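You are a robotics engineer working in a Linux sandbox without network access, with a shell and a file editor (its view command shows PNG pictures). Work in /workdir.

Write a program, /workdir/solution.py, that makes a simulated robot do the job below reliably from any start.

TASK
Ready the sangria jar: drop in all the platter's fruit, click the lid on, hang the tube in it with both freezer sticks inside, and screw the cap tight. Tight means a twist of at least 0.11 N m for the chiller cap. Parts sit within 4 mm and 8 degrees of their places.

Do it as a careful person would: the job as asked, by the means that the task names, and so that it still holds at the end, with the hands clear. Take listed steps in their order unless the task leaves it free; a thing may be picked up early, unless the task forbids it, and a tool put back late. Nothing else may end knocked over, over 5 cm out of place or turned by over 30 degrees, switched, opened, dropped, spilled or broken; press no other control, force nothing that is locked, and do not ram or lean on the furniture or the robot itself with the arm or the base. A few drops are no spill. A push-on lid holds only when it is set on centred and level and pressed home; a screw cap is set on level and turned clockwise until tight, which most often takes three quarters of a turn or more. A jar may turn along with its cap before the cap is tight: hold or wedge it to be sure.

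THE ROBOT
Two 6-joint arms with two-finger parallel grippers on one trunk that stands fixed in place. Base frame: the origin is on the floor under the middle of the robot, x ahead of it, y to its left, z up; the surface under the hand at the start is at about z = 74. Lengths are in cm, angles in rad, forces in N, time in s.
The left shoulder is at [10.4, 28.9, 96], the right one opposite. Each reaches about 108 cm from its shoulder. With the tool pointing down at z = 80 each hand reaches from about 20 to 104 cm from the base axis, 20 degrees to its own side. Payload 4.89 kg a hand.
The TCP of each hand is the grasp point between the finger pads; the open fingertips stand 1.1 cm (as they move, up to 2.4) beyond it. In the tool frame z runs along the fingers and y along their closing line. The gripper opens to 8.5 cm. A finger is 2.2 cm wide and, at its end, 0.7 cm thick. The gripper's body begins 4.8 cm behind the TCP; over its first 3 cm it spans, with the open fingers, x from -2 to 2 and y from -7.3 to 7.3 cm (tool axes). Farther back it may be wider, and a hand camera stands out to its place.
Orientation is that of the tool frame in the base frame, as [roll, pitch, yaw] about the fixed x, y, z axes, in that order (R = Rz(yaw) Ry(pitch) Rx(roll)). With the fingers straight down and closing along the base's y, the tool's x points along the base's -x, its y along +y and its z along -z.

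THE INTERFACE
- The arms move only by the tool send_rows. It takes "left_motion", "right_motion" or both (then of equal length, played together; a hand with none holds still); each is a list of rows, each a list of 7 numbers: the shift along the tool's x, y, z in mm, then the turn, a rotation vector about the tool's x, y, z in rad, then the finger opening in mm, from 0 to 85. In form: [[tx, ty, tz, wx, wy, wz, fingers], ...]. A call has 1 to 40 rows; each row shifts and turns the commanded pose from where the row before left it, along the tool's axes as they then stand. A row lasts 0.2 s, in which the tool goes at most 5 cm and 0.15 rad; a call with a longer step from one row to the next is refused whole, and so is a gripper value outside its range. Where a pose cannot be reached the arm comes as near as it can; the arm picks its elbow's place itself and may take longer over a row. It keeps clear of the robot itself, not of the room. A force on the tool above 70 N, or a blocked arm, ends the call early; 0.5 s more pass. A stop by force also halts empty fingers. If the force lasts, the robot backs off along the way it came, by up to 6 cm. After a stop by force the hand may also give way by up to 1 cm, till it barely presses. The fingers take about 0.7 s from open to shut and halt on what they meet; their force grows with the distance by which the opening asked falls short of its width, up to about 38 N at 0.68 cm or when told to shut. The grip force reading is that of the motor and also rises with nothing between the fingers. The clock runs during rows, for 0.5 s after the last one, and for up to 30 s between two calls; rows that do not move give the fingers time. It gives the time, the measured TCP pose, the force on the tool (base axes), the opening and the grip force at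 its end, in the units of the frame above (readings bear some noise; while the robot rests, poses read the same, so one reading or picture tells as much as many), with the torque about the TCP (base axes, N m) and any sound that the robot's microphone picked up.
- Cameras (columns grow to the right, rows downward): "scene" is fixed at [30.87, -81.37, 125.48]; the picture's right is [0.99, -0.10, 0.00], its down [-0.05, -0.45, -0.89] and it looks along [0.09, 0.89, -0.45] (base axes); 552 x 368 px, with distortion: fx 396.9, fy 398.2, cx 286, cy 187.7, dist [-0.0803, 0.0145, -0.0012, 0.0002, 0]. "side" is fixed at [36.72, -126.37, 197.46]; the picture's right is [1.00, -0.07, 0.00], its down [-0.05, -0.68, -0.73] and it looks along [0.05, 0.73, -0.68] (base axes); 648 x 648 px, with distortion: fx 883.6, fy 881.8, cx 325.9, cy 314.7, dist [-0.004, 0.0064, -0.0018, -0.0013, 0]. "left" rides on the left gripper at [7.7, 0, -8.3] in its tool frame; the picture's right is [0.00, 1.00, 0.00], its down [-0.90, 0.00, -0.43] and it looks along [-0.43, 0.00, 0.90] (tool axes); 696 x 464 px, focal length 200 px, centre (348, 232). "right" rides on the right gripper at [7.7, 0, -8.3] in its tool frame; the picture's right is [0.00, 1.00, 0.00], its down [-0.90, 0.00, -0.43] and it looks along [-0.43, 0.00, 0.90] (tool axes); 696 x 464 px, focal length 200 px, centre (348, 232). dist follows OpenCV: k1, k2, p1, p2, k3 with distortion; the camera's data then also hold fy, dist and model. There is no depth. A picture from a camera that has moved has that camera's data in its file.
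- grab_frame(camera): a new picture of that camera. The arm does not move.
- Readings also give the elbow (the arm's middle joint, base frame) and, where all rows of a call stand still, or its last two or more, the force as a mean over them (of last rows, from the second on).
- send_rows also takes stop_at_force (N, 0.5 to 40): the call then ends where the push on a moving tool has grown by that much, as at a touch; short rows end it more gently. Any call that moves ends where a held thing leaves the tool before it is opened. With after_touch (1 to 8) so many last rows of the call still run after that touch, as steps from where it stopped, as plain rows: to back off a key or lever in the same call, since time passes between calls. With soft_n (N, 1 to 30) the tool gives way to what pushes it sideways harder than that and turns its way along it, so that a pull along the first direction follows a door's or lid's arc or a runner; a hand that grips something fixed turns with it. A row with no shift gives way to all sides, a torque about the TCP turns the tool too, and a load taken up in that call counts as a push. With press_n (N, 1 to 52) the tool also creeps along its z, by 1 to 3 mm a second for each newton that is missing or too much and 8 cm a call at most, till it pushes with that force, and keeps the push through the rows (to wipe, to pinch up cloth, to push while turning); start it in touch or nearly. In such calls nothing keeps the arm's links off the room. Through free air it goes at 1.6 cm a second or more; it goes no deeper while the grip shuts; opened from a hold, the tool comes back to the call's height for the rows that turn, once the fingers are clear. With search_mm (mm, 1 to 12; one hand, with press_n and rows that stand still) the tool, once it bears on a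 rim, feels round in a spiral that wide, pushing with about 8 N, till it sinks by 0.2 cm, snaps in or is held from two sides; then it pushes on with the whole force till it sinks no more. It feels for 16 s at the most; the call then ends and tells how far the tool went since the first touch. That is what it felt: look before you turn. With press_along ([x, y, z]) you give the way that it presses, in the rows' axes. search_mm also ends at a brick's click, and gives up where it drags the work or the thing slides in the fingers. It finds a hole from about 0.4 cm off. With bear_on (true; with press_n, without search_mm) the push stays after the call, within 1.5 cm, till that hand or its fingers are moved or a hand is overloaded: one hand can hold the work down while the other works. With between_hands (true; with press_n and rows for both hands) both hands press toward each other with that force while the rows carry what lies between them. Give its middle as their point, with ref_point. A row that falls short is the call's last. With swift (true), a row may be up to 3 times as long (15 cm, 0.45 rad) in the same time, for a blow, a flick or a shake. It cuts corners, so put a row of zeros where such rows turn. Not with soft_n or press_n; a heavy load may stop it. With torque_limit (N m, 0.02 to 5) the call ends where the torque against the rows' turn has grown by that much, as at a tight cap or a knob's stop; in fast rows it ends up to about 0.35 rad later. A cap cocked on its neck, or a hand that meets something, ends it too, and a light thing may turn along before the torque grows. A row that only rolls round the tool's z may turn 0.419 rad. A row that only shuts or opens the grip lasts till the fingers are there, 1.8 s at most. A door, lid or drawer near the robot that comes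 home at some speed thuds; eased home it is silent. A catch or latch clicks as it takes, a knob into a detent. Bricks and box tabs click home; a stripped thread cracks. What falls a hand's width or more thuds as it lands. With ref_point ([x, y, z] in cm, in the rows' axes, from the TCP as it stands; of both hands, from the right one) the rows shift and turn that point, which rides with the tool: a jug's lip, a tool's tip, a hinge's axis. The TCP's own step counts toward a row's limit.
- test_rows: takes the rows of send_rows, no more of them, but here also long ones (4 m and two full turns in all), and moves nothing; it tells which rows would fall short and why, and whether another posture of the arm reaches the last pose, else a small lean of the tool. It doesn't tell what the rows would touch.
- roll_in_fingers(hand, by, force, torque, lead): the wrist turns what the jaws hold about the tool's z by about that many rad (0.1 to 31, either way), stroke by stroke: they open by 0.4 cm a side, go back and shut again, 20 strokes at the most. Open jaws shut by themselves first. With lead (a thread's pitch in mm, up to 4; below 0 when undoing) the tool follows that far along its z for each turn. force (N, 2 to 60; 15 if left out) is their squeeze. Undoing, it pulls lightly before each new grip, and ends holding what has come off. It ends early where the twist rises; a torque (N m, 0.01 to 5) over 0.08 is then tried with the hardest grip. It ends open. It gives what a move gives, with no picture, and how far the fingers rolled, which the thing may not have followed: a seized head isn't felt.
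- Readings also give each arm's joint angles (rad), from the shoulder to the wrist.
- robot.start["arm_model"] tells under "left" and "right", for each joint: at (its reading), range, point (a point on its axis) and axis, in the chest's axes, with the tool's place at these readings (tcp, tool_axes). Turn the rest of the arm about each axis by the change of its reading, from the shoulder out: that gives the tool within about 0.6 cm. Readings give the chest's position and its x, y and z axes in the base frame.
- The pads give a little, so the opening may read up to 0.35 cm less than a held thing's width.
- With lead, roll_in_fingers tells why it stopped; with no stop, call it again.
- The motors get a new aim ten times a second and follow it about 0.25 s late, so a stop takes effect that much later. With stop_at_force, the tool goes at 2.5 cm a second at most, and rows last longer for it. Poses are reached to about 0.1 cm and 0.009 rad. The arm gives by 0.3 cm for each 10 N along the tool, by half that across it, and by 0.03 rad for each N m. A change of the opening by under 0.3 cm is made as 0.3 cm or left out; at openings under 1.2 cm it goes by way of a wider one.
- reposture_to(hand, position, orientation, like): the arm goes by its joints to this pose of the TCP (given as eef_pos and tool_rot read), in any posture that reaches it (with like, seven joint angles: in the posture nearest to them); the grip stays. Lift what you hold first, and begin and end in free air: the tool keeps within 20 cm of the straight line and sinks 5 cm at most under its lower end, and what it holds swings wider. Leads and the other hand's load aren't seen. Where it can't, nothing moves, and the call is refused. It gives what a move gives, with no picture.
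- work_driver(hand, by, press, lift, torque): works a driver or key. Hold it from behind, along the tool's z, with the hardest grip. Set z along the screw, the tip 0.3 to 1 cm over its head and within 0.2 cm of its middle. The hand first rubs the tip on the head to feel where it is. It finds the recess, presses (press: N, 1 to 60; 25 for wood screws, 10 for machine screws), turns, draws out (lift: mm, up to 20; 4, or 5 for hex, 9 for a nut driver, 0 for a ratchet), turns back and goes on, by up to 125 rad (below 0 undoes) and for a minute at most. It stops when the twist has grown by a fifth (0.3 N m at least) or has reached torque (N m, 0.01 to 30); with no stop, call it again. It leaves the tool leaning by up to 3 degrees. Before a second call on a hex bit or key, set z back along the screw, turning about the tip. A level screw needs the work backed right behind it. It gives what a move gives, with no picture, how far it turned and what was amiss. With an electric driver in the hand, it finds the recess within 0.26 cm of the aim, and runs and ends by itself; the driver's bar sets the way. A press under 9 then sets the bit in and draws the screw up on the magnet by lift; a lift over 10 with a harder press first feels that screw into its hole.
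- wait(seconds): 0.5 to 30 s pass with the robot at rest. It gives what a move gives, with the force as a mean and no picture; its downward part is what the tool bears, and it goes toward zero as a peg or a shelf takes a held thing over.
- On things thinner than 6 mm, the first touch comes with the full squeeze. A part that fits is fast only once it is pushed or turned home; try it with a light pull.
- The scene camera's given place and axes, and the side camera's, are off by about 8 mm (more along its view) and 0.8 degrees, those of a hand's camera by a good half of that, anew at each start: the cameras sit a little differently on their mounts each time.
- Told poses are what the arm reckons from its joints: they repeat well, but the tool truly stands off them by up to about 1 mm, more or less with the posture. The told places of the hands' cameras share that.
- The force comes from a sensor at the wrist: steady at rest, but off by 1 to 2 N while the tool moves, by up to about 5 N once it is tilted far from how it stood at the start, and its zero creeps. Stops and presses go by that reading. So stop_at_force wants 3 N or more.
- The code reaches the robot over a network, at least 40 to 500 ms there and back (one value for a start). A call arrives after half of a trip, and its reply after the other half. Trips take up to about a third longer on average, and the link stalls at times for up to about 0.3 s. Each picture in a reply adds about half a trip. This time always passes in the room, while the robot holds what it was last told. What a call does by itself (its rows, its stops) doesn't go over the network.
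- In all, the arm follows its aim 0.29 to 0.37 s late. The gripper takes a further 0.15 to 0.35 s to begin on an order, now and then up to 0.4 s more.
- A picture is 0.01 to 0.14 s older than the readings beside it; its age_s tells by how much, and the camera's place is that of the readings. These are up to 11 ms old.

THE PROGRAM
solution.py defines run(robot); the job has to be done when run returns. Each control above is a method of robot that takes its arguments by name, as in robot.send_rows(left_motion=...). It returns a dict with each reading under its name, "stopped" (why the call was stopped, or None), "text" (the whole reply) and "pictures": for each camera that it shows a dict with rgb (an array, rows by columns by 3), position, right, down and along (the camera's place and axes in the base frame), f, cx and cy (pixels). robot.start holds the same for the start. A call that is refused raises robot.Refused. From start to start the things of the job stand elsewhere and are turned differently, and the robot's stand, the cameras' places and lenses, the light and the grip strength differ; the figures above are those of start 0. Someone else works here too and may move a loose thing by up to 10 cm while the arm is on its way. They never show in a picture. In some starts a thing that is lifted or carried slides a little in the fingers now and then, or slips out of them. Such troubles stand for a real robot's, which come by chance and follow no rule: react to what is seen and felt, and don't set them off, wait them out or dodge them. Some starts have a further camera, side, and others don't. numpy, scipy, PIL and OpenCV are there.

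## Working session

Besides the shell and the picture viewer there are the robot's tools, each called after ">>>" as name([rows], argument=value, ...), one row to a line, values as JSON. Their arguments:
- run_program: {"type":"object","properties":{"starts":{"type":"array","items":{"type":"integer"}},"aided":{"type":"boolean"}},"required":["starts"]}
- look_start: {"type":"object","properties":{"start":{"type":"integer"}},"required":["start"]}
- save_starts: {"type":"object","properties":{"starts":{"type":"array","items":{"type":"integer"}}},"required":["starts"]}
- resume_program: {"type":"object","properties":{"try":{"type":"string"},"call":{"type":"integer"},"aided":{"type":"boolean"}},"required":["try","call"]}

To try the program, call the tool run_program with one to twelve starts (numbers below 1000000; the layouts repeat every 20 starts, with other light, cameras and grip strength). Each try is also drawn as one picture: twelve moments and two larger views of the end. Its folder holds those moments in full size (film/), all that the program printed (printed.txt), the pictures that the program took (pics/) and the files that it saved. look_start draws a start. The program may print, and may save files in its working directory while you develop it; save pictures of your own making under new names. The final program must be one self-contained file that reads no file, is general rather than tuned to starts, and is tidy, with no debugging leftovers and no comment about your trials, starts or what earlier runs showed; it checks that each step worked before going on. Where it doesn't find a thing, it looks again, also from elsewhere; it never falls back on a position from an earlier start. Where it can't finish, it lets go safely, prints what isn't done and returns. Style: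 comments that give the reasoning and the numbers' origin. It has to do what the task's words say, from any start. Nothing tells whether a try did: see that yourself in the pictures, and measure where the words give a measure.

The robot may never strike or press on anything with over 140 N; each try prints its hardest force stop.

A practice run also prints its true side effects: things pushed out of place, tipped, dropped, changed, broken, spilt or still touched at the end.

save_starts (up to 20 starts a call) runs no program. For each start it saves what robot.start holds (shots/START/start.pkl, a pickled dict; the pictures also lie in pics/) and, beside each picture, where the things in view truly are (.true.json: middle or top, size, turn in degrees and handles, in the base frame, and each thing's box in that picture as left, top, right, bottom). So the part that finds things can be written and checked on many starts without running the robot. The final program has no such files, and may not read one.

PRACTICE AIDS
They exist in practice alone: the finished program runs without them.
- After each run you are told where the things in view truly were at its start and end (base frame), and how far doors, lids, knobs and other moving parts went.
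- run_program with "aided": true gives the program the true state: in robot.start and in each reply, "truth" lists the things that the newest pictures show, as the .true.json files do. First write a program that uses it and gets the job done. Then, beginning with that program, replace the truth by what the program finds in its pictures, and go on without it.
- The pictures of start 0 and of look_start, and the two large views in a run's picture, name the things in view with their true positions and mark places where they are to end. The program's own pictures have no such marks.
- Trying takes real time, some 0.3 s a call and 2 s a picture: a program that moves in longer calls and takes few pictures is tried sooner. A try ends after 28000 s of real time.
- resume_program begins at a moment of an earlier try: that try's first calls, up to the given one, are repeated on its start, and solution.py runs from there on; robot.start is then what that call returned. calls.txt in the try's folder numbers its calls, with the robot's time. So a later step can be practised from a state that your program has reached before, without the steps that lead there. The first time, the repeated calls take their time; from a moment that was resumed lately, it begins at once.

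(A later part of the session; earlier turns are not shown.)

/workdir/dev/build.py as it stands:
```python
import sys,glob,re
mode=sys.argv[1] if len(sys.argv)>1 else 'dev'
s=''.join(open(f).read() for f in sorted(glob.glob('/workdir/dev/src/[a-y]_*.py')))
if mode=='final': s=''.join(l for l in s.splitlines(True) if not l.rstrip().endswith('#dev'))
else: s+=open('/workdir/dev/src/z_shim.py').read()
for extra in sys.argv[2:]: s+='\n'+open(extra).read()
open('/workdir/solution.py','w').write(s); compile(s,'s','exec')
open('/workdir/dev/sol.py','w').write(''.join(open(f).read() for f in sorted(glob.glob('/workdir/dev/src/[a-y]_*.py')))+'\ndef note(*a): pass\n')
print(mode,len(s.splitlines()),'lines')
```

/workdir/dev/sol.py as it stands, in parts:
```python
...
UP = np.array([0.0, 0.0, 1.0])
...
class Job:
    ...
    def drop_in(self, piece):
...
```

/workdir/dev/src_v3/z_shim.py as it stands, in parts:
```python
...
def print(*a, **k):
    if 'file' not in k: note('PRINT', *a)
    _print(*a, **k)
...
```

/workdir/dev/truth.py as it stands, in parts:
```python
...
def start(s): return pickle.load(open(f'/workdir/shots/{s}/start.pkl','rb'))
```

>>> run_program(starts=[36,37,38,39,40,41,42,43,49,51,54,55])

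```text
start 36: the program ran to its end; ended at 821 s after 518 calls; force stops 0; side effects: none; picture: runs/034_start36/film.png
truly, at the start (base frame, cm): sangria jar middle [52.9, 1.1, 83.0], turned 116.0 degrees; orange chunk middle [33.1, 31.5, 75.7], turned -138.0 degrees; orange chunk middle [39.8, 18.1, 75.7], turned 105.0 degrees; orange chunk middle [46.5, 24.4, 75.7], turned -127.0 degrees; apple chunk middle [33.2, 25.4, 75.7], turned 80.0 degrees; apple chunk middle [40.1, 31.5, 75.7], turned 64.0 degrees; small strawberry middle [32.9, 18.4, 75.9], turned -167.0 degrees; small strawberry middle [39.8, 24.6, 75.9], turned -97.0 degrees; small strawberry middle [46.8, 31.9, 75.9], turned 42.0 degrees; chiller tube middle [30.5, -6.5, 79.3], turned -151.0 degrees; freezer stick middle [28.6, -31.3, 76.4], turned -73.0 degrees; freezer stick middle [33.5, -29.6, 76.4], turned 108.0 degrees; jar lid middle [37.6, -18.1, 75.6], turned -167.0 degrees; chiller cap middle [49.1, -25.6, 75.4], turned -11.0 degrees; leaflet middle [74.6, -6.6, 87.3], turned -89.0 degrees; fruit platter middle [39.8, 24.9, 74.7], turned -94.0 degrees
truly, at the end (base frame, cm): sangria jar middle [52.9, 1.1, 83.0], turned 120.0 degrees; orange chunk middle [51.0, 1.2, 78.5], turned -49.0 degrees; orange chunk middle [48.9, 2.1, 76.0], turned 49.0 degrees; orange chunk middle [56.1, 0.9, 76.0], turned 104.0 degrees; apple chunk middle [53.9, 5.1, 76.0], turned -25.0 degrees; apple chunk middle [51.5, 0.0, 76.5], turned 76.0 degrees; small strawberry middle [52.2, 2.9, 76.2], turned 151.0 degrees; small strawberry middle [50.5, -2.1, 76.1], turned -57.0 degrees; small strawberry middle [55.1, -2.1, 76.1], turned -138.0 degrees; chiller tube middle [52.9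, 1.1, 90.5], turned -105.0 degrees; freezer stick middle [53.0, 1.1, 92.8], turned 176.0 degrees; freezer stick middle [52.8, 1.1, 88.0], turned 59.0 degrees; jar lid middle [52.9, 1.1, 92.8], turned -124.0 degrees; chiller cap middle [52.9, 1.1, 94.7], turned -58.0 degrees; fruit platter middle [39.8, 24.9, 74.7], turned -94.0 degrees; spritzer glass middle [33.5, -57.5, 78.2], turned -90.0 degrees
the jar is ready

start 37: the program ran to its end; ended at 744 s after 509 calls; force stops 0; side effects: none; picture: runs/034_start37/film.png
truly, at the start (base frame, cm): sangria jar middle [39.3, 9.9, 83.0], turned 65.0 degrees; orange chunk middle [33.4, 44.8, 75.7], turned -143.0 degrees; orange chunk middle [39.0, 30.8, 75.7], turned 99.0 degrees; orange chunk middle [46.2, 36.4, 75.7], turned -132.0 degrees; apple chunk middle [33.0, 38.7, 75.7], turned 75.0 degrees; apple chunk middle [40.5, 44.1, 75.7], turned 59.0 degrees; small strawberry middle [32.1, 31.7, 75.9], turned -172.0 degrees; small strawberry middle [39.6, 37.3, 75.9], turned -102.0 degrees; small strawberry middle [47.1, 43.9, 75.9], turned 37.0 degrees; chiller tube middle [41.2, -18.1, 79.3], turned -91.0 degrees; freezer stick middle [54.3, -7.4, 76.4], turned -87.0 degrees; freezer stick middle [48.6, -6.4, 76.4], turned -133.0 degrees; jar lid middle [35.7, -6.9, 75.6], turned -91.0 degrees; chiller cap middle [55.0, -21.0, 75.4], turned 63.0 degrees; leaflet middle [73.2, 9.3, 87.3], turned -89.0 degrees; fruit platter middle [39.6, 37.6, 74.7], turned -99.0 degrees
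truly, at the end (base frame, cm): sangria jar middle [39.3, 9.9, 83.0], turned 65.0 degrees; orange chunk middle [37.1, 6.6, 78.3], turned -44.0 degrees; orange chunk middle [37.4, 13.5, 75.8], turned -58.0 degrees; orange chunk middle [35.1, 9.9, 76.0], turned -159.0 degrees; apple chunk middle [38.9, 11.1, 76.0], turned -25.0 degrees; apple chunk middle [37.2, 6.3, 76.0], turned -38.0 degrees; small strawberry middle [39.5, 8.0, 76.2], turned 81.0 degrees; small strawberry middle [41.0, 13.6, 76.1], turned 102.0 degrees; small strawberry middle [42.5, 7.2, 76.3], turned 42.0 degrees; chiller tube middle [39.3, 9.8, 90.5], turned -47.0 degrees; freezer stick middle [39.3, 9.8, 92.8], turned -44.0 degrees; freezer stick middle [39.4, 9.8, 88.0], turned -87.0 degrees; jar lid middle [39.3, 9.9, 92.8], turned -51.0 degrees; chiller cap middle [39.3, 9.9, 94.7], turned 118.0 degrees; spritzer glass middle [33.5, -47.5, 78.2], turned -90.0 degrees; spritzer glass middle [44.5, -47.5, 78.2], turned -90.0 degrees
the jar is ready

start 38: the program ran to its end; ended at 767 s after 440 calls; force stops 0; side effects: none; picture: runs/034_start38/film.png
truly, at the start (base frame, cm): sangria jar middle [50.8, 3.8, 83.0], turned -77.0 degrees; orange chunk middle [40.3, 34.9, 75.7], turned -142.0 degrees; orange chunk middle [46.0, 21.0, 75.7], turned 100.0 degrees; orange chunk middle [53.1, 26.7, 75.7], turned -131.0 degrees; apple chunk middle [40.0, 28.9, 75.7], turned 76.0 degrees; apple chunk middle [47.3, 34.4, 75.7], turned 59.0 degrees; small strawberry middle [39.1, 21.9, 75.9], turned -172.0 degrees; small strawberry middle [46.5, 27.5, 75.9], turned -102.0 degrees; small strawberry middle [54.0, 34.2, 75.9], turned 37.0 degrees; chiller tube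 middle [33.2, 9.6, 79.3], turned -122.0 degrees; freezer stick middle [46.5, -17.8, 76.4], turned 51.0 degrees; freezer stick middle [59.9, -21.0, 76.4], turned 6.0 degrees; jar lid middle [33.6, -8.2, 75.6], turned 130.0 degrees; chiller cap middle [30.5, -23.7, 75.4], turned 57.0 degrees; leaflet middle [73.9, -10.4, 87.3], turned -90.0 degrees; fruit platter middle [46.5, 27.8, 74.7], turned -99.0 degrees
truly, at the end (base frame, cm): sangria jar middle [50.8, 3.7, 83.0], turned -77.0 degrees; orange chunk middle [49.1, 2.7, 76.8], turned -17.0 degrees; orange chunk middle [49.1, 7.8, 76.0], turned -31.0 degrees; orange chunk middle [52.4, 0.8, 76.0], turned -172.0 degrees; apple chunk middle [54.3, 5.0, 75.8], turned 139.0 degrees; apple chunk middle [49.4, 0.1, 75.8], turned -87.0 degrees; small strawberry middle [46.6, 2.6, 76.2], turned 69.0 degrees; small strawberry middle [51.9, 7.5, 76.1], turned 169.0 degrees; small strawberry middle [51.0, 5.0, 76.2], turned -36.0 degrees; chiller tube middle [50.8, 3.6, 90.5], turned -78.0 degrees; freezer stick middle [50.8, 3.6, 88.0], turned 15.0 degrees; freezer stick middle [50.9, 3.6, 92.8], turned -29.0 degrees; jar lid middle [50.8, 3.7, 92.8], turned 176.0 degrees; chiller cap middle [50.8, 3.7, 94.7], turned 63.0 degrees; spritzer glass middle [33.5, -57.5, 78.2], turned -90.0 degrees; fruit platter middle [46.5, 27.8, 74.7], turned -99.0 degrees
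the jar is ready

start 39: the program ran to its end; ended at 938 s after 481 calls; force stops 0; side effects: none; picture: runs/034_start39/film.png
truly, at the start (base frame, cm): sangria jar middle [51.3, 4.7, 83.0], turned 140.0 degrees; orange chunk middle [35.1, 41.9, 75.7], turned -135.0 degrees; orange chunk middle [42.3, 28.7, 75.7], turned 107.0 degrees; orange chunk middle [48.8, 35.2, 75.7], turned -124.0 degrees; apple chunk middle [35.4, 35.8, 75.7], turned 82.0 degrees; apple chunk middle [42.2, 42.1, 75.7], turned 66.0 degrees; small strawberry middle [35.4, 28.8, 75.9], turned -165.0 degrees; small strawberry middle [42.1, 35.2, 75.9], turned -95.0 degrees; small strawberry middle [48.8, 42.7, 75.9], turned 44.0 degrees; chiller tube middle [60.5, 26.7, 79.3], turned 37.0 degrees; freezer stick middle [46.2, -18.8, 76.4], turned -85.0 degrees; freezer stick middle [58.3, -10.8, 76.4], turned -165.0 degrees; jar lid middle [33.8, -3.1, 75.6], turned -77.0 degrees; chiller cap middle [47.6, -10.0, 75.4], turned 36.0 degrees; leaflet middle [72.3, -0.6, 87.3], turned -90.0 degrees; fruit platter middle [42.1, 35.5, 74.7], turned -92.0 degrees
truly, at the end (base frame, cm): sangria jar middle [51.3, 4.7, 83.0], turned 139.0 degrees; orange chunk middle [47.7, 3.8, 75.8], turned -85.0 degrees; orange chunk middle [50.7, 0.7, 76.1], turned 169.0 degrees; orange chunk middle [52.5, 8.6, 76.0], turned 121.0 degrees; apple chunk middle [51.7, 5.8, 76.0], turned -170.0 degrees; apple chunk middle [48.6, 1.9, 76.8], turned 163.0 degrees; small strawberry middle [54.7, 6.5, 76.1], turned -177.0 degrees; small strawberry middle [54.4, 2.1, 76.1], turned 173.0 degrees; small strawberry middle [54.5, 8.1, 78.3], turned -44.0 degrees; chiller tube middle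 [51.3, 4.6, 90.5], turned 82.0 degrees; freezer stick middle [51.2, 4.7, 88.0], turned 8.0 degrees; freezer stick middle [51.3, 4.6, 92.8], turned 151.0 degrees; jar lid middle [51.3, 4.7, 92.8], turned -35.0 degrees; chiller cap middle [51.3, 4.7, 94.7], turned -9.0 degrees; spritzer glass middle [33.5, -47.5, 78.2], turned -90.0 degrees; spritzer glass middle [44.5, -47.5, 78.2], turned -90.0 degrees
trying again: the cap is not where it was
the jar is ready

start 40: the program ran to its end; ended at 989 s after 543 calls; force stops 0; side effects: none; picture: runs/034_start40/film.png
truly, at the start (base frame, cm): sangria jar middle [31.9, 1.7, 83.0], turned 153.0 degrees; orange chunk middle [40.9, 32.4, 75.7], turned -129.0 degrees; orange chunk middle [49.5, 20.1, 75.7], turned 113.0 degrees; orange chunk middle [55.2, 27.2, 75.7], turned -118.0 degrees; apple chunk middle [41.9, 26.4, 75.7], turned 89.0 degrees; apple chunk middle [47.9, 33.4, 75.7], turned 72.0 degrees; small strawberry middle [42.6, 19.3, 75.9], turned -159.0 degrees; small strawberry middle [48.6, 26.5, 75.9], turned -89.0 degrees; small strawberry middle [54.4, 34.7, 75.9], turned 50.0 degrees; chiller tube middle [56.0, 6.3, 79.3], turned 94.0 degrees; freezer stick middle [54.2, -23.2, 76.4], turned 46.0 degrees; freezer stick middle [46.0, -35.7, 76.4], turned 155.0 degrees; jar lid middle [50.0, -6.4, 75.6], turned 155.0 degrees; chiller cap middle [36.9, -19.9, 75.4], turned 132.0 degrees; leaflet middle [73.9, -10.0, 87.3], turned -88.0 degrees; fruit platter middle [48.5, 26.8, 74.7], turned -86.0 degrees
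truly, at the end (base frame, cm): sangria jar middle [32.1, 1.6, 83.0], turned 149.0 degrees; orange chunk middle [28.9, 2.1, 75.8], turned 164.0 degrees; orange chunk middle [35.5, 1.0, 76.1], turned -13.0 degrees; orange chunk middle [32.7, 4.9, 76.1], turned 84.0 degrees; apple chunk middle [28.4, -0.2, 76.0], turned -78.0 degrees; apple chunk middle [30.7, -1.7, 76.5], turned -25.0 degrees; small strawberry middle [29.5, 5.1, 76.1], turned -170.0 degrees; small strawberry middle [33.3, -1.3, 76.1], turned -157.0 degrees; small strawberry middle [32.7, 1.6, 76.1], turned 100.0 degrees; chiller tube middle [32.0, 1.6, 90.5], turned 116.0 degrees; freezer stick middle [32.1, 1.6, 92.8], turned 73.0 degrees; jar lid middle [32.1, 1.6, 92.8], turned 122.0 degrees; chiller cap middle [32.1, 1.6, 94.7], turned 90.0 degrees; spritzer glass middle [33.5, -57.5, 78.2], turned -90.0 degrees; spritzer glass middle [44.5, -57.5, 78.2], turned -90.0 degrees; fruit platter middle [48.5, 26.8, 74.7], turned -86.0 degrees
trying again: the cap is not tight
the jar is ready

start 41: the program ran to its end; ended at 753 s after 451 calls; force stops 0; side effects: none; picture: runs/034_start41/film.png
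truly, at the start (base frame, cm): sangria jar middle [58.3, -6.3, 83.0], turned 7.0 degrees; orange chunk middle [44.1, 38.1, 75.7], turned -131.0 degrees; orange chunk middle [52.3, 25.5, 75.7], turned 111.0 degrees; orange chunk middle [58.3, 32.5, 75.7], turned -120.0 degrees; apple chunk middle [44.9, 32.0, 75.7], turned 87.0 degrees; apple chunk middle [51.1, 38.9, 75.7], turned 70.0 degrees; small strawberry middle [45.4, 25.0, 75.9], turned -161.0 degrees; small strawberry middle [51.6, 32.0, 75.9], turned -90.0 degrees; small strawberry middle [57.7, 40.0, 75.9], turned 48.0 degrees; chiller tube middle [43.5, 15.4, 79.3], turned -69.0 degrees; freezer stick middle [61.7, 9.7, 76.4], turned 13.0 degrees; freezer stick middle [47.3, -19.1, 76.4], turned 180.0 degrees; jar lid middle [41.4, 2.2, 75.6], turned 155.0 degrees; chiller cap middle [62.7, -27.7, 75.4], turned -42.0 degrees; fruit platter middle [51.6, 32.3, 74.7], turned -88.0 degrees
truly, at the end (base frame, cm): sangria jar middle [58.3, -6.3, 83.0], turned 7.0 degrees; orange chunk middle [57.7, -6.8, 78.3], turned -72.0 degrees; orange chunk middle [58.1, -6.5, 76.0], turned 167.0 degrees; orange chunk middle [59.9, -2.8, 75.8], turned 162.0 degrees; apple chunk middle [54.3, -7.8, 76.7], turned 105.0 degrees; apple chunk middle [57.3, -2.3, 76.6], turned -62.0 degrees; small strawberry middle [62.3, -7.1, 76.1], turned 120.0 degrees; small strawberry middle [56.9, -10.0, 76.4], turned 2.0 degrees; small strawberry middle [59.8, -10.1, 76.2], turned 40.0 degrees; chiller tube middle [58.4, -6.3, 90.5], turned -34.0 degrees; freezer stick middle [58.4, -6.4, 88.0], turned 43.0 degrees; freezer stick middle [58.3, -6.3, 92.8], turned 130.0 degrees; jar lid middle [58.3, -6.3, 92.8], turned -169.0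 degrees; chiller cap middle [58.3, -6.3, 94.7], turned -7.0 degrees; spritzer glass middle [43.5, -47.5, 78.2], turned -90.0 degrees; spritzer glass middle [54.5, -47.5, 78.2], turned -90.0 degrees
the jar is ready

start 42: the program ran to its end; ended at 755 s after 458 calls; force stops 0; side effects: none; picture: runs/034_start42/film.png
truly, at the start (base frame, cm): sangria jar middle [38.0, 1.0, 83.0], turned 166.0 degrees; orange chunk middle [35.8, 31.0, 75.7], turned -140.0 degrees; orange chunk middle [42.0, 17.4, 75.7], turned 102.0 degrees; orange chunk middle [49.0, 23.3, 75.7], turned -129.0 degrees; apple chunk middle [35.7, 25.0, 75.7], turned 78.0 degrees; apple chunk middle [42.9, 30.7, 75.7], turned 61.0 degrees; small strawberry middle [35.1, 17.9, 75.9], turned -170.0 degrees; small strawberry middle [42.3, 23.8, 75.9], turned -99.0 degrees; small strawberry middle [49.6, 30.8, 75.9], turned 40.0 degrees; chiller tube middle [27.5, -28.0, 79.3], turned -45.0 degrees; freezer stick middle [57.4, -30.2, 76.4], turned -67.0 degrees; freezer stick middle [45.0, -28.3, 76.4], turned 112.0 degrees; jar lid middle [41.9, -16.6, 75.6], turned -94.0 degrees; chiller cap middle [56.5, -7.1, 75.4], turned -14.0 degrees; fruit platter middle [42.3, 24.1, 74.7], turned -97.0 degrees; leaflet middle [73.7, -3.7, 87.3], turned -93.0 degrees
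truly, at the end (base frame, cm): sangria jar middle [38.0, 1.0, 83.0], turned 170.0 degrees; orange chunk middle [35.7, 4.3, 75.8], turned -53.0 degrees; orange chunk middle [38.0, 0.7, 76.0], turned 170.0 degrees; apple chunk middle [40.3, 1.8, 76.5], turned -56.0 degrees; apple chunk middle [39.7, -2.2, 75.8], turned 128.0 degrees; small strawberry middle [41.8, -0.2, 76.1], turned -39.0 degrees; small strawberry middle [39.3, 5.1, 76.1], turned 66.0 degrees; small strawberry middle [34.0, 2.1, 76.3], turned 81.0 degrees; chiller tube middle [38.0, 1.0, 90.5], turned -72.0 degrees; freezer stick middle [38.0, 1.1, 92.8], turned -42.0 degrees; freezer stick middle [38.0, 1.0, 88.0], turned 67.0 degrees; jar lid middle [38.0, 1.0, 92.8], turned -121.0 degrees; chiller cap middle [38.0, 1.0, 94.7], turned -49.0 degrees; spritzer glass middle [33.5, -57.5, 78.2], turned -90.0 degrees; fruit platter middle [42.3, 24.1, 74.7], turned -97.0 degrees; spritzer glass middle [44.5, -57.5, 78.2], turned -90.0 degrees
the jar is ready

start 43: the program ran to its end; ended at 799 s after 443 calls; force stops 0; side effects: none; picture: runs/034_start43/film.png
truly, at the start (base frame, cm): sangria jar middle [49.8, -0.6, 83.0], turned -109.0 degrees; orange chunk middle [34.7, 33.5, 75.7], turned -147.0 degrees; orange chunk middle [39.1, 19.2, 75.7], turned 95.0 degrees; orange chunk middle [46.7, 24.1, 75.7], turned -136.0 degrees; apple chunk middle [33.8, 27.5, 75.7], turned 71.0 degrees; apple chunk middle [41.7, 32.3, 75.7], turned 54.0 degrees; small strawberry middle [32.3, 20.6, 75.9], turned -177.0 degrees; small strawberry middle [40.2, 25.5, 75.9], turned -107.0 degrees; small strawberry middle [48.3, 31.5, 75.9], turned 32.0 degrees; chiller tube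 middle [53.4, -20.0, 79.3], turned 143.0 degrees; freezer stick middle [33.4, 0.0, 76.4], turned 70.0 degrees; freezer stick middle [46.1, -27.4, 76.4], turned 126.0 degrees; jar lid middle [31.9, -10.5, 75.6], turned -20.0 degrees; chiller cap middle [38.1, -26.7, 75.4], turned 0.0 degrees; leaflet middle [73.1, 0.6, 87.3], turned -86.0 degrees; fruit platter middle [40.2, 25.8, 74.7], turned -104.0 degrees
truly, at the end (base frame, cm): sangria jar middle [49.8, -0.6, 83.0], turned -106.0 degrees; orange chunk middle [47.5, -3.9, 76.2], turned -5.0 degrees; orange chunk middle [49.3, -0.5, 76.0], turned 102.0 degrees; orange chunk middle [52.7, -2.9, 76.0], turned 148.0 degrees; apple chunk middle [52.0, 0.7, 76.9], turned -24.0 degrees; apple chunk middle [53.4, -3.0, 78.3], turned 64.0 degrees; small strawberry middle [51.3, 3.4, 76.1], turned 76.0 degrees; small strawberry middle [54.2, -0.6, 76.1], turned -143.0 degrees; small strawberry middle [50.3, -4.7, 76.1], turned -44.0 degrees; chiller tube middle [49.9, -0.6, 90.5], turned 108.0 degrees; freezer stick middle [49.9, -0.6, 92.8], turned 48.0 degrees; freezer stick middle [49.9, -0.7, 88.0], turned 147.0 degrees; jar lid middle [49.8, -0.6, 92.8], turned 20.0 degrees; chiller cap middle [49.8, -0.6, 94.7], turned 9.0 degrees; fruit platter middle [40.2, 25.8, 74.7], turned -104.0 degrees; spritzer glass middle [33.5, -57.5, 78.2], turned -90.0 degrees
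the jar is ready

start 49: the program ran to its end; ended at 811 s after 444 calls; force stops 0; side effects: none; picture: runs/034_start49/film.png
truly, at the start (base frame, cm): sangria jar middle [40.2, -13.2, 83.0], turned -114.0 degrees; orange chunk middle [45.7, 30.4, 75.7], turned -130.0 degrees; orange chunk middle [54.1, 18.0, 75.7], turned 112.0 degrees; orange chunk middle [59.9, 25.0, 75.7], turned -119.0 degrees; apple chunk middle [46.6, 24.4, 75.7], turned 88.0 degrees; apple chunk middle [52.7, 31.3, 75.7], turned 71.0 degrees; small strawberry middle [47.2, 17.3, 75.9], turned -160.0 degrees; small strawberry middle [53.3, 24.4, 75.9], turned -90.0 degrees; small strawberry middle [59.3, 32.5, 75.9], turned 49.0 degrees; chiller tube middle [65.2, -13.9, 79.3], turned -112.0 degrees; freezer stick middle [36.6, -30.5, 76.4], turned 105.0 degrees; freezer stick middle [56.4, 5.4, 76.4], turned -21.0 degrees; jar lid middle [59.1, -29.8, 75.6], turned 123.0 degrees; chiller cap middle [55.7, -1.6, 75.4], turned -93.0 degrees; spritzer glass middle [54.5, -57.5, 78.2], turned -90.0 degrees; brass knob middle [65.5, -57.5, 75.6], turned -90.0 degrees
truly, at the end (base frame, cm): sangria jar middle [40.2, -13.2, 83.0], turned -115.0 degrees; orange chunk middle [43.9, -12.2, 76.0], turned 72.0 degrees; orange chunk middle [36.3, -13.2, 75.8], turned -86.0 degrees; orange chunk middle [37.7, -16.2, 75.8], turned -19.0 degrees; apple chunk middle [39.0, -12.0, 76.0], turned 101.0 degrees; apple chunk middle [40.0, -15.4, 76.9], turned -35.0 degrees; small strawberry middle [41.4, -17.4, 76.2], turned -124.0 degrees; small strawberry middle [41.7, -13.4, 76.2], turned -114.0 degrees; small strawberry middle [40.2, -9.0, 76.4], turned -13.0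 degrees; chiller tube middle [40.2, -13.2, 90.5], turned -161.0 degrees; freezer stick middle [40.2, -13.2, 88.0], turned 117.0 degrees; freezer stick middle [40.1, -13.2, 92.8], turned -60.0 degrees; jar lid middle [40.2, -13.2, 92.8], turned 128.0 degrees; chiller cap middle [40.2, -13.2, 94.7], turned -147.0 degrees; spritzer glass middle [43.5, -57.5, 78.2], turned -90.0 degrees; fruit platter middle [53.2, 24.7, 74.7], turned -87.0 degrees
the jar is ready

start 51: the program ran to its end; ended at 798 s after 445 calls; force stops 0; side effects: none; picture: runs/034_start51/film.png
truly, at the start (base frame, cm): sangria jar middle [72.4, 0.4, 83.0], turned -113.0 degrees; orange chunk middle [57.7, 33.5, 75.7], turned -114.0 degrees; orange chunk middle [69.2, 23.9, 75.7], turned 128.0 degrees; orange chunk middle [72.8, 32.3, 75.7], turned -103.0 degrees; apple chunk middle [60.2, 28.0, 75.7], turned 104.0 degrees; apple chunk middle [64.1, 36.3, 75.7], turned 87.0 degrees; small strawberry middle [62.7, 21.3, 75.9], turned -144.0 degrees; small strawberry middle [66.6, 29.8, 75.9], turned -73.0 degrees; small strawberry middle [70.1, 39.3, 75.9], turned 65.0 degrees; chiller tube middle [52.5, -27.7, 79.3], turned -156.0 degrees; freezer stick middle [53.0, -19.1, 76.4], turned -2.0 degrees; freezer stick middle [85.0, -32.3, 76.4], turned 95.0 degrees; jar lid middle [55.4, -7.6, 75.6], turned 37.0 degrees; chiller cap middle [79.6, -17.3, 75.4], turned 104.0 degrees; fruit platter middle [66.5, 30.1, 74.7], turned -71.0 degrees; spritzer glass middle [58.5, -52.5, 78.2], turned -90.0 degrees
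truly, at the end (base frame, cm): sangria jar middle [72.5, 0.3, 83.0], turned -112.0 degrees; orange chunk middle [72.2, 4.2, 76.1], turned 4.0 degrees; orange chunk middle [69.8, -2.7, 76.1], turned -28.0 degrees; orange chunk middle [68.8, -0.2, 75.8], turned 118.0 degrees; apple chunk middle [74.3, 1.1, 76.0], turned 87.0 degrees; apple chunk middle [74.2, -3.4, 76.5], turned -94.0 degrees; small strawberry middle [76.3, -1.4, 76.2], turned -162.0 degrees; small strawberry middle [71.4, 0.7, 76.2], turned -127.0 degrees; small strawberry middle [71.8, -4.2, 78.2], turned -81.0 degrees; chiller tube middle [72.5, 0.4, 90.5], turned -108.0 degrees; freezer stick middle [72.5, 0.4, 88.0], turned 47.0 degrees; freezer stick middle [72.4, 0.3, 92.8], turned -13.0 degrees; jar lid middle [72.4, 0.4, 92.8], turned 86.0 degrees; chiller cap middle [72.4, 0.4, 94.7], turned 47.0 degrees; spritzer glass middle [58.5, -52.5, 78.2], turned -90.0 degrees
the jar is ready

start 54: the program ran to its end; ended at 865 s after 444 calls; force stops 0; side effects: none; picture: runs/034_start54/film.png
truly, at the start (base frame, cm): sangria jar middle [49.3, 13.3, 83.0], turned 86.0 degrees; orange chunk middle [38.9, 43.2, 75.7], turned -126.0 degrees; orange chunk middle [48.2, 31.5, 75.7], turned 116.0 degrees; orange chunk middle [53.5, 38.9, 75.7], turned -115.0 degrees; apple chunk middle [40.2, 37.3, 75.7], turned 92.0 degrees; apple chunk middle [45.8, 44.6, 75.7], turned 75.0 degrees; small strawberry middle [41.4, 30.3, 75.9], turned -155.0 degrees; small strawberry middle [46.9, 37.8, 75.9], turned -85.0 degrees; small strawberry middle [52.2, 46.3, 75.9], turned 54.0 degrees; chiller tube middle [55.2, -19.4, 79.3], turned 69.0 degrees; freezer stick middle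 [28.7, 23.8, 76.4], turned -96.0 degrees; freezer stick middle [28.6, -23.1, 76.4], turned 45.0 degrees; jar lid middle [38.2, -3.4, 75.6], turned 52.0 degrees; chiller cap middle [35.5, -16.4, 75.4], turned -17.0 degrees; leaflet middle [72.7, -6.0, 87.3], turned -89.0 degrees; fruit platter middle [46.8, 38.1, 74.7], turned -83.0 degrees
truly, at the end (base frame, cm): sangria jar middle [49.3, 13.3, 83.0], turned 86.0 degrees; orange chunk middle [46.0, 14.9, 76.1], turned 35.0 degrees; orange chunk middle [49.9, 9.3, 76.1], turned -169.0 degrees; orange chunk middle [52.8, 10.6, 76.0], turned 173.0 degrees; apple chunk middle [50.0, 12.8, 76.0], turned -2.0 degrees; apple chunk middle [52.6, 15.2, 75.8], turned 155.0 degrees; small strawberry middle [48.0, 17.1, 76.1], turned -162.0 degrees; small strawberry middle [47.3, 12.4, 76.2], turned -138.0 degrees; small strawberry middle [50.3, 15.8, 77.0], turned 177.0 degrees; chiller tube middle [49.4, 13.3, 90.5], turned 44.0 degrees; freezer stick middle [49.4, 13.3, 92.8], turned -58.0 degrees; freezer stick middle [49.3, 13.3, 88.0], turned 69.0 degrees; jar lid middle [49.3, 13.3, 92.8], turned 101.0 degrees; chiller cap middle [49.3, 13.3, 94.7], turned 26.0 degrees; spritzer glass middle [33.5, -47.5, 78.2], turned -90.0 degrees; spritzer glass middle [44.5, -47.5, 78.2], turned -90.0 degrees
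the jar is ready

start 55: the program ran to its end; ended at 780 s after 455 calls; force stops 0; side effects: none; picture: runs/034_start55/film.png
truly, at the start (base frame, cm): sangria jar middle [44.2, -5.2, 83.0], turned -179.0 degrees; orange chunk middle [33.7, 29.6, 75.7], turned -142.0 degrees; orange chunk middle [39.5, 15.8, 75.7], turned 100.0 degrees; orange chunk middle [46.6, 21.5, 75.7], turned -131.0 degrees; apple chunk middle [33.4, 23.6, 75.7], turned 76.0 degrees; apple chunk middle [40.7, 29.1, 75.7], turned 60.0 degrees; small strawberry middle [32.6, 16.5, 75.9], turned -171.0 degrees; small strawberry middle [39.9, 22.2, 75.9], turned -101.0 degrees; small strawberry middle [47.4, 29.0, 75.9], turned 38.0 degrees; chiller tube middle [48.3, -33.5, 79.3], turned -22.0 degrees; freezer stick middle [42.3, -15.8, 76.4], turned 41.0 degrees; freezer stick middle [45.6, -25.6, 76.4], turned -78.0 degrees; jar lid middle [30.3, -11.8, 75.6], turned -171.0 degrees; chiller cap middle [38.2, -37.6, 75.4], turned 91.0 degrees; leaflet middle [71.2, -18.5, 87.3], turned -82.0 degrees; fruit platter middle [40.0, 22.5, 74.7], turned -98.0 degrees
truly, at the end (base frame, cm): sangria jar middle [44.1, -5.2, 83.0], turned -175.0 degrees; orange chunk middle [45.2, -4.6, 76.9], turned 155.0 degrees; orange chunk middle [40.4, -7.0, 76.1], turned 116.0 degrees; orange chunk middle [41.9, -2.1, 76.0], turned -169.0 degrees; apple chunk middle [41.7, -4.4, 76.0], turned -114.0 degrees; apple chunk middle [44.8, -1.7, 76.1], turned -40.0 degrees; small strawberry middle [44.0, -7.2, 76.2], turned 143.0 degrees; small strawberry middle [47.8, -3.3, 76.1], turned -24.0 degrees; small strawberry middle [47.4, -6.7, 76.1], turned 133.0 degrees;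 chiller tube middle [44.1, -5.2, 90.5], turned -56.0 degrees; freezer stick middle [44.1, -5.3, 92.8], turned -51.0 degrees; freezer stick middle [44.0, -5.1, 88.0], turned -123.0 degrees; jar lid middle [44.1, -5.2, 92.8], turned -136.0 degrees; chiller cap middle [44.1, -5.2, 94.7], turned 96.0 degrees; spritzer glass middle [33.5, -57.5, 78.2], turned -90.0 degrees; spritzer glass middle [44.5, -57.5, 78.2], turned -90.0 degrees
the jar is ready
```

```bash
cd /workdir; for d in runs/034_start*; do echo "$d: $(grep 'lid touched' $d/log.txt | cut -d' ' -f4- | cut -c1-60| tr '\n' ';') tw: $(grep '^[0-9]* twist ' $d/log.txt | cut -d' ' -f3 | tr '\n' ' ')"; done; grep -v locate runs/034_start40/log.txt | sed 's/stopped in row \([0-9]*\).*/STOP\1/' | grep "^[0-9]* \(stroke\|twist\|lid \|PRINT\|bore\|insert\)" | cut -c1-150 | tail -62 | awk 'NR<22 || NR%3==0'; grep -c "drop_in.release" runs/034_start42/log.txt
```

```text
runs/034_start36: 1.40 [ 0.01 -0.1   0.03] [2.4, -1.1, 1.6]; tw: 0.29 
runs/034_start37: 1.40 [ 0.05 -0.    0.07] [1.6, 0.4, 0.2]; tw: 0.02 0.02 0.07 0.09 0.12 0.21 0.23 
runs/034_start38: 1.40 [ 0.05 -0.01  0.1 ] [3.2, 1.1, 0.4]; tw: 0.21 0.31 
runs/034_start39: 1.40 [0.06 0.02 0.07] [-2.8, 2.5, -0.6]; tw: 0.01 0.02 0.04 0.07 0.13 0.15 0.20 0.28 
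runs/034_start40: 1.40 [-0.03 -0.01  0.09] [-2.0, 2.6, -1.6];1.40 [ 0.02 -0.03  0.1 ] [-2.6, 3.1, -0.6]; tw: -0.01 -0.06 0.00 0.01 0.15 -0.01 0.03 -0.01 -0.04 0.11 0.01 0.09 -0.08 -0.07 -0.07 -0.06 -0.07 -0.09 0.04 0.06 -0.16 0.03 -0.10 -0.15 -0.11 -0.20 0.00 0.10 0.15 0.08 0.02 0.00 0.16 0.19 0.13 0.24 
runs/034_start41: 1.40 [ 0.09 -0.    0.11] [-1.1, -0.9, 1.5]; tw: 0.06 0.09 0.11 0.17 0.26 
runs/034_start42: 1.40 [0.05 0.01 0.11] [-0.7, -0.1, 1.6]; tw: 0.20 0.21 0.21 0.18 0.23 
runs/034_start43: 1.40 [-0.01  0.01  0.08] [-0.6, 0.2, 1.2]; tw: 0.17 0.24 
runs/034_start49: 1.40 [ 0.08 -0.    0.12] [2.4, -2.3, 1.3]; tw: 0.06 0.06 0.12 0.15 0.20 0.26 
runs/034_start51: 1.40 [ 0.03 -0.05  0.13] [0.0, -0.4, -1.0]; tw: 0.16 0.19 0.22 0.31 
runs/034_start54: 1.40 [ 0.01 -0.01  0.08] [-2.2, 1.7, 3.3]; tw: 0.11 0.17 0.20 0.25 
runs/034_start55: 1.40 [-0.   -0.02  0.12] [3.6, 0.1, -3.1]; tw: 0.27 
487 insert lid True 17.34 [-0.5, 1.5, 1.1]
489 lid press snap 90.97
493 lid pull -5.90 90.98
541 insert tube True 11.13 [0.7, 0.1, 0.2]
586 insert freezer stick False 19.17 [0.4, 0.8, -0.5]
591 bore 2 0.21 0.67
629 insert freezer stick False 19.14 [0.0, 1.1, -0.1]
634 bore 1 0.45 1.76
671 insert cap True 19.98 [-2.5, 1.5, -0.5]
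706 stroke 1 None [31.97  1.66 97.06] -2.00 0.03 9.10
728 stroke 1 None [31.88  1.64 96.79] -2.00 0.02 9.30
749 stroke 1 None [31.87  1.65 96.5 ] -2.00 0.02 9.60
764 stroke 1 STOP9
784 lid touched 1.40 [-0.03 -0.01  0.09] [-2.0, 2.6, -1.6]
787 lid held [-0.04 -0.04  0.06] [-7.1, -3.9, 16.6]
790 twist -0.01 0.06 [31.85  1.8  96.46] -1.39 [0.3, 1.6, 8.6] [-2.0, 2.9, 16.7]
791 twist -0.06 0.06 [31.86  1.78 96.43] -1.40 [-1.2, 0.1, 11.2] [0.3, 7.9, 9.1]
793 twist 0.00 0.06 [31.9   1.77 96.39] -1.41 [-1.1, 0.7, 11.9] [-1.1, 7.3, 8.1]
794 twist 0.01 0.06 [31.92  1.76 96.35] -1.43 [1.4, 0.0, 9.3] [-2.2, 6.3, 7.8]
796 twist 0.15 0.06 [31.9   1.78 96.32] -1.44 [5.3, 1.8, 6.3] [-8.8, -10.8, 20.7]
798 twist -0.01 0.06 [31.91  1.75 96.27] -1.46 [0.2, 0.3, 13.2] [-1.4, 8.3, 7.7]
803 twist -0.04 0.06 [31.95  1.74 96.18] -1.50 [0.7, -0.9, 10.0] [0.1, 9.4, 9.6]
808 twist 0.09 0.06 [31.94  1.77 96.06] -1.55 [4.7, 2.7, 7.9] [-8.4, -10.1, 23.4]
813 twist -0.07 0.06 [31.96  1.75 95.92] -1.60 [0.7, -0.9, 10.9] [-0.5, 9.9, 9.5]
818 twist -0.09 0.06 [31.98  1.74 95.79] -1.64 [1.6, -0.7, 10.4] [-1.3, 8.9, 10.8]
824 twist -0.16 0.06 [31.97  1.74 95.71] -1.68 [1.4, 0.0, 10.6] [-1.5, 9.0, 12.2]
829 twist -0.15 0.06 [31.97  1.75 95.6 ] -1.73 [1.5, -0.7, 11.0] [-1.3, 8.9, 11.0]
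834 twist 0.00 0.06 [31.98  1.76 95.5 ] -1.77 [5.1, 1.1, 8.2] [-6.9, -3.7, 17.0]
839 twist 0.08 0.06 [31.99  1.73 95.37] -1.81 [4.6, -1.5, 9.1] [-2.7, 6.1, 10.2]
918 stroke -1 None [31.98  1.62 97.49] 2.00 -0.03 9.40
956 lid held [ 0.01 -0.05  0.06] [-5.1, -4.0, 22.6]
962 twist 0.16 0.04 [32.02  1.59 97.11] -1.41 [0.3, 2.9, 10.0] [-3.9, 1.1, 15.1]
967 twist 0.24 0.04 [32.07  1.59 96.94] -1.45 [4.4, 1.9, 7.0] [-6.0, -1.1, 16.4]
8
```

View /workdir/runs/034_start42/film.png

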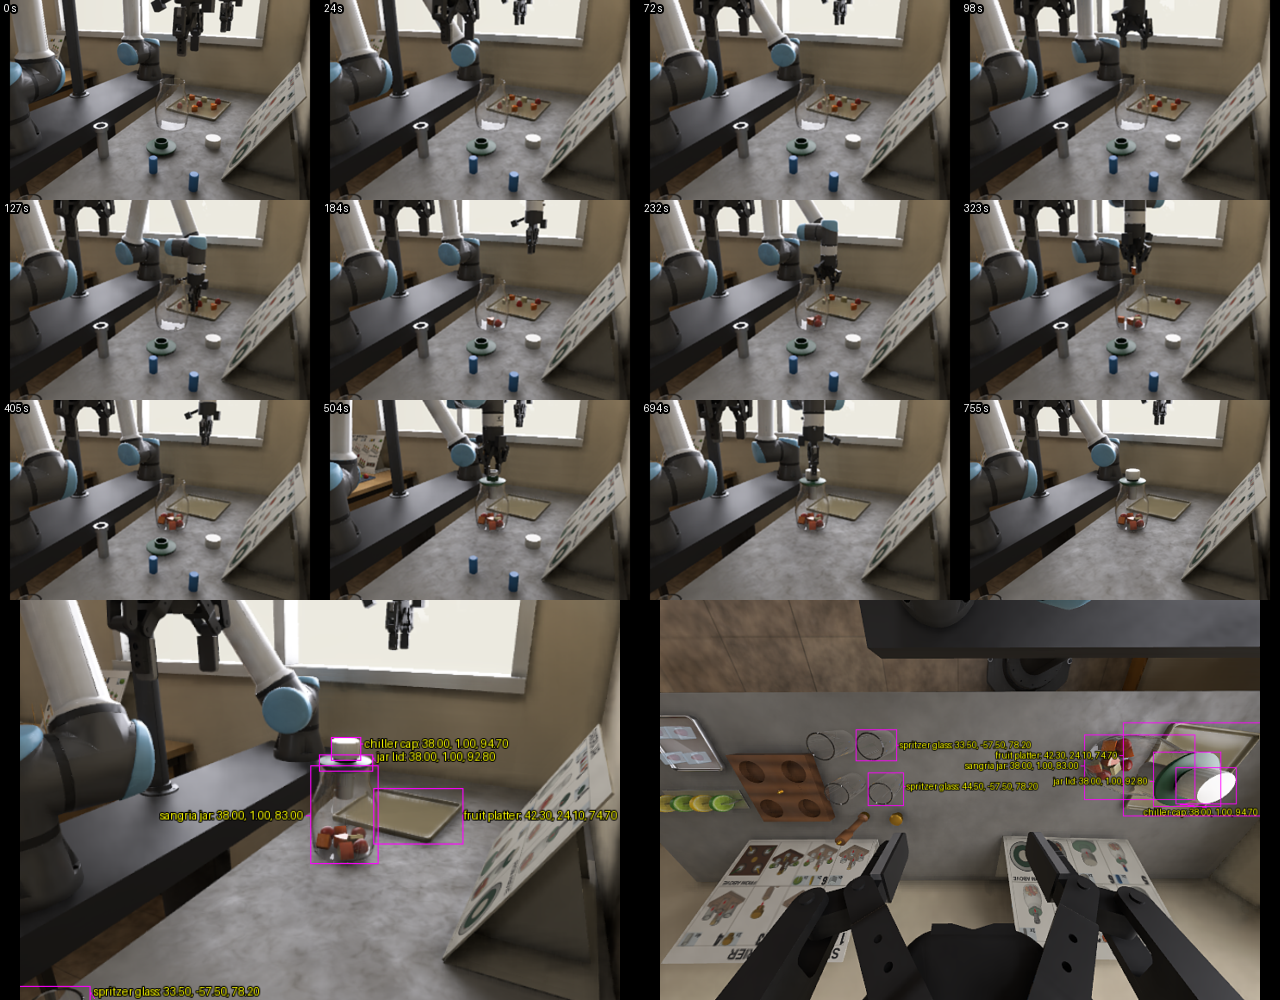

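```bash
cd /workdir; for s in 42 37 39 49 51 41; do echo == $s; grep "^[0-9]* \(twist\|lid held\)" runs/034_start$s/log.txt | cut -c1-130; done; grep -A8 "lid touched" runs/034_start40/log.txt | cut -c1-170 | head -4; cd dev; python mkres.py 034_start40
```

```text
== 42
728 lid held [ 0.04 -0.01  0.08] [-1.2, -0.8, 15.8]
730 twist 0.20 0.00 [38.    0.97 96.63] -1.38 [-0.8, 0.9, 8.5] [-0.9, -0.4, 15.8]
732 twist 0.21 0.00 [38.    0.97 96.63] -1.39 [-0.9, 1.2, 9.0] [-0.9, -0.7, 15.7]
733 twist 0.21 0.00 [38.    0.97 96.61] -1.40 [-0.8, 0.8, 8.4] [-1.1, -0.3, 15.7]
735 twist 0.18 0.00 [38.    0.95 96.56] -1.43 [-1.4, 1.5, 9.0] [-0.6, -0.3, 15.3]
736 twist 0.23 0.00 [38.    0.94 96.55] -1.44 [-1.4, 1.1, 9.0] [-1.1, -0.7, 15.8]
== 37
713 lid held [ 0.03 -0.03  0.04] [0.3, 0.3, 14.7]
715 twist 0.02 0.01 [39.35  9.9  96.38] -1.39 [-1.8, 1.4, 9.9] [0.7, 0.6, 14.6]
717 twist 0.02 0.01 [39.35  9.9  96.38] -1.39 [-1.7, 0.6, 10.0] [0.7, 0.2, 14.6]
718 twist 0.07 0.01 [39.35  9.9  96.38] -1.41 [-1.8, 1.0, 9.7] [0.8, 0.2, 14.8]
720 twist 0.09 0.01 [39.36  9.9  96.37] -1.43 [-2.2, 0.8, 9.6] [0.8, 0.4, 14.7]
721 twist 0.12 0.01 [39.36  9.89 96.37] -1.44 [-3.0, 1.8, 11.8] [0.5, 0.3, 14.6]
723 twist 0.21 0.01 [39.36  9.89 96.37] -1.45 [-2.2, 1.6, 12.0] [0.9, 0.4, 14.4]
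724 twist 0.23 0.01 [39.36  9.89 96.37] -1.47 [-2.1, 1.4, 9.9] [0.0, 0.1, 14.3]
== 39
900 lid held [ 0.04 -0.01  0.04] [-3.1, 2.8, 15.9]
903 twist 0.01 0.02 [51.38  4.64 96.46] -1.39 [-0.8, 0.3, 9.5] [-2.3, 2.9, 15.3]
905 twist 0.02 0.02 [51.37  4.63 96.46] -1.41 [-0.2, 0.8, 8.2] [-2.5, 2.7, 15.3]
906 twist 0.04 0.02 [51.38  4.63 96.46] -1.42 [-0.9, 0.6, 8.3] [-2.4, 2.3, 15.4]
908 twist 0.07 0.02 [51.36  4.63 96.45] -1.43 [1.6, -0.9, 10.9] [-2.6, 3.0, 15.7]
910 twist 0.13 0.02 [51.37  4.63 96.45] -1.45 [-1.6, 1.1, 10.6] [-2.3, 2.7, 15.2]
912 twist 0.15 0.02 [51.37  4.63 96.44] -1.46 [-1.2, 0.3, 11.1] [-2.8, 2.3, 15.2]
913 twist 0.20 0.02 [51.37  4.62 96.44] -1.47 [-1.5, 1.0, 10.7] [-2.8, 2.6, 15.2]
915 twist 0.28 0.02 [51.36  4.63 96.43] -1.49 [1.2, -0.6, 10.0] [-4.2, 2.6, 15.8]
== 49
778 lid held [ 0.08 -0.02  0.1 ] [-1.1, -3.4, 14.9]
781 twist 0.06 -0.03 [ 40.25 -13.28  96.56] -1.38 [-0.3, 0.9, 9.7] [-0.8, -3.5, 14.6]
783 twist 0.06 -0.03 [ 40.25 -13.28  96.56] -1.39 [-0.4, 1.5, 12.0] [-0.8, -3.7, 14.4]
785 twist 0.12 -0.03 [ 40.25 -13.28  96.56] -1.41 [-0.4, 1.5, 11.8] [-0.6, -3.7, 14.5]
786 twist 0.15 -0.03 [ 40.25 -13.27  96.56] -1.42 [-0.5, 1.3, 9.7] [-0.8, -3.5, 14.5]
788 twist 0.20 -0.03 [ 40.25 -13.27  96.56] -1.43 [-0.3, 1.1, 9.6] [-0.7, -3.7, 14.9]
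789 twist 0.26 -0.03 [ 40.25 -13.27  96.56] -1.45 [-0.2, 1.0, 10.0] [-0.6, -3.8, 14.3]
== 51
767 lid held [-0.01 -0.08  0.09] [-1.1, -0.6, 15.4]
770 twist 0.16 0.01 [72.41  0.4  96.51] -1.38 [0.1, 1.3, 9.7] [-0.8, -0.6, 15.0]
772 twist 0.19 0.01 [72.41  0.4  96.51] -1.39 [0.1, 0.7, 9.9] [-0.7, -0.8, 15.1]
774 twist 0.22 0.01 [72.41  0.4  96.5 ] -1.40 [0.2, 1.5, 9.7] [-0.6, -0.6, 15.3]
775 twist 0.31 0.01 [72.43  0.39 96.5 ] -1.42 [-0.5, 0.9, 9.5] [-0.4, -0.8, 14.7]
== 41
724 lid held [ 0.08 -0.03  0.08] [-3.5, -1.2, 16.4]
726 twist 0.06 0.02 [58.28 -6.25 96.52] -1.38 [1.3, 0.8, 9.7] [-2.7, -1.1, 15.9]
728 twist 0.09 0.02 [58.28 -6.25 96.52] -1.39 [1.0, 1.2, 11.6] [-2.6, -1.2, 16.3]
729 twist 0.11 0.02 [58.28 -6.25 96.52] -1.41 [0.9, 1.2, 9.8] [-2.5, -1.3, 16.0]
730 twist 0.17 0.02 [58.28 -6.24 96.52] -1.42 [0.7, 1.1, 9.6] [-2.6, -1.1, 15.9]
732 twist 0.26 0.02 [58.29 -6.24 96.52] -1.44 [0.5, 1.7, 9.0] [-3.0, -1.3, 16.1]
784 lid touched 1.40 [-0.03 -0.01  0.09] [-2.0, 2.6, -1.6]
787   > #433 persist.screw_cap.hold_lid r [30.84, -4.12, 94.68] [-3.135, 1.012, -1.733] w 0.00 14.20 F [-7.1, -3.9, 16.6] M -0.47  
787 lid held [-0.04 -0.04  0.06] [-7.1, -3.9, 16.6]
790   > #435 run.persist.screw_cap l [31.85, 1.8, 96.46] [3.142, 0.002, 1.754] w 5.28 23.50 F [0.3, 1.6, 8.6] M 0.05  
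034_start40 call 394 left [31.93, 1.72]
```

```bash
cd /workdir/dev; sed -n 428,434p ../runs/034_start40/calls.txt; cat > x_vib.py <<'E'
def _run(robot):
    R = Rotation.from_euler('xyz', robot.start['right_tool_rot']).as_matrix(); down = R.T @ -UP
    print('joints', robot.start['right_joint angles'])
    def go(rows, **k): return robot.send_rows(right_motion=[[*map(float, x), 0.] for x in rows], **k)
    def watch(tag):
        out = []
        for _ in range(4):
            r = go([np.zeros(6)]); out.append((r['right_wrist_force'], r['left_moment'][2]))
        print(tag, r['right_eef_pos'], out)
    watch('touch')
    for k in range(4):
        go([[*down * 1.2, 0, 0, 0]]); watch(f'down {k}')
    go([[*down * -8, 0, 0, 0]]); watch('free')
E
python build.py dev x_vib.py
```

```text
428 773.8 s test_rows
429 775.7 s send_rows
430 779.4 s send_rows
431 782.7 s send_rows
432 784.5 s send_rows
433 786.6 s send_rows
434 787.8 s wait
dev 1376 lines
```

>>> resume_program(try="034_start40", call=432, aided=true)

```text
start 40: the program ran to its end; ended at 815 s after 29 calls; force stops 0; side effects: sg cap is still touched; picture: runs/035_start40/film.png
truly, at the start (base frame, cm): sangria jar middle [31.9, 1.7, 83.0], turned 153.0 degrees; orange chunk middle [40.9, 32.4, 75.7], turned -129.0 degrees; orange chunk middle [49.5, 20.1, 75.7], turned 113.0 degrees; orange chunk middle [55.2, 27.2, 75.7], turned -118.0 degrees; apple chunk middle [41.9, 26.4, 75.7], turned 89.0 degrees; apple chunk middle [47.9, 33.4, 75.7], turned 72.0 degrees; small strawberry middle [42.6, 19.3, 75.9], turned -159.0 degrees; small strawberry middle [48.6, 26.5, 75.9], turned -89.0 degrees; small strawberry middle [54.4, 34.7, 75.9], turned 50.0 degrees; chiller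 tube middle [56.0, 6.3, 79.3], turned 94.0 degrees; freezer stick middle [54.2, -23.2, 76.4], turned 46.0 degrees; freezer stick middle [46.0, -35.7, 76.4], turned 155.0 degrees; jar lid middle [50.0, -6.4, 75.6], turned 155.0 degrees; chiller cap middle [36.9, -19.9, 75.4], turned 132.0 degrees; leaflet middle [73.9, -10.0, 87.3], turned -88.0 degrees; fruit platter middle [48.5, 26.8, 74.7], turned -86.0 degrees
truly, at the end (base frame, cm): sangria jar middle [31.9, 1.7, 83.0], turned 153.0 degrees; orange chunk middle [28.7, 2.0, 75.8], turned 168.0 degrees; orange chunk middle [35.4, 1.3, 76.1], turned -10.0 degrees; orange chunk middle [32.3, 5.0, 76.1], turned 88.0 degrees; apple chunk middle [28.4, -0.4, 76.0], turned -75.0 degrees; apple chunk middle [30.7, -1.8, 76.5], turned -22.0 degrees; small strawberry middle [29.1, 5.0, 76.1], turned -167.0 degrees; small strawberry middle [33.3, -1.2, 76.1], turned -153.0 degrees; small strawberry middle [32.5, 1.7, 76.1], turned 103.0 degrees; chiller tube middle [31.8, 1.6, 90.5], turned 122.0 degrees; freezer stick middle [31.9, 1.7, 92.8], turned 79.0 degrees; jar lid middle [31.9, 1.7, 92.8], turned 128.0 degrees; chiller cap middle [31.9, 1.7, 94.7], turned 99.0 degrees; fruit platter middle [48.5, 26.8, 74.7], turned -86.0 degrees; leaflet middle [73.9, -10.0, 87.3], turned -88.0 degrees
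joints [0.192, -0.019, 0.0, 2.728, 3.211, 0.665, -0.958]
touch [30.84, -4.14, 94.7] [([-2.6, 2.6, -1.8], 0.0), ([-2.3, 2.4, -1.6], 0.01), ([-2.5, 2.3, -1.9], 0.0), ([-2.8, 2.8, -1.9], 0.01)]
down 0 [30.84, -4.14, 94.69] [([-2.4, 2.3, 0.7], 0.0), ([-2.3, 2.2, 0.5], 0.01), ([-2.5, 2.5, 0.4], 0.0), ([-2.5, 2.5, 0.5], 0.0)]
down 1 [30.84, -4.15, 94.69] [([-2.8, 2.1, 3.5], 0.0), ([-2.9, 2.2, 3.4], 0.0), ([-2.5, 2.4, 3.1], 0.0), ([-3.0, 2.2, 3.4], 0.02)]
down 2 [30.84, -4.15, 94.68] [([-3.0, 2.0, 6.5], -0.01), ([-3.0, 1.8, 6.5], 0.01), ([-3.0, 2.0, 6.5], 0.0), ([-3.1, 2.3, 6.6], 0.01)]
down 3 [30.84, -4.15, 94.67] [([-3.1, 1.8, 10.0], 0.0), ([-3.1, 2.1, 9.9], 0.0), ([-3.3, 2.1, 9.7], 0.02), ([-3.0, 2.0, 9.9], -0.02)]
free [30.86, -4.12, 95.04] [([-2.7, 3.2, -2.7], 0.01), ([-2.7, 3.4, -2.9], 0.01), ([-2.6, 3.4, -3.2], 0.01), ([-2.7, 3.6, -2.3], 0.01)]
```

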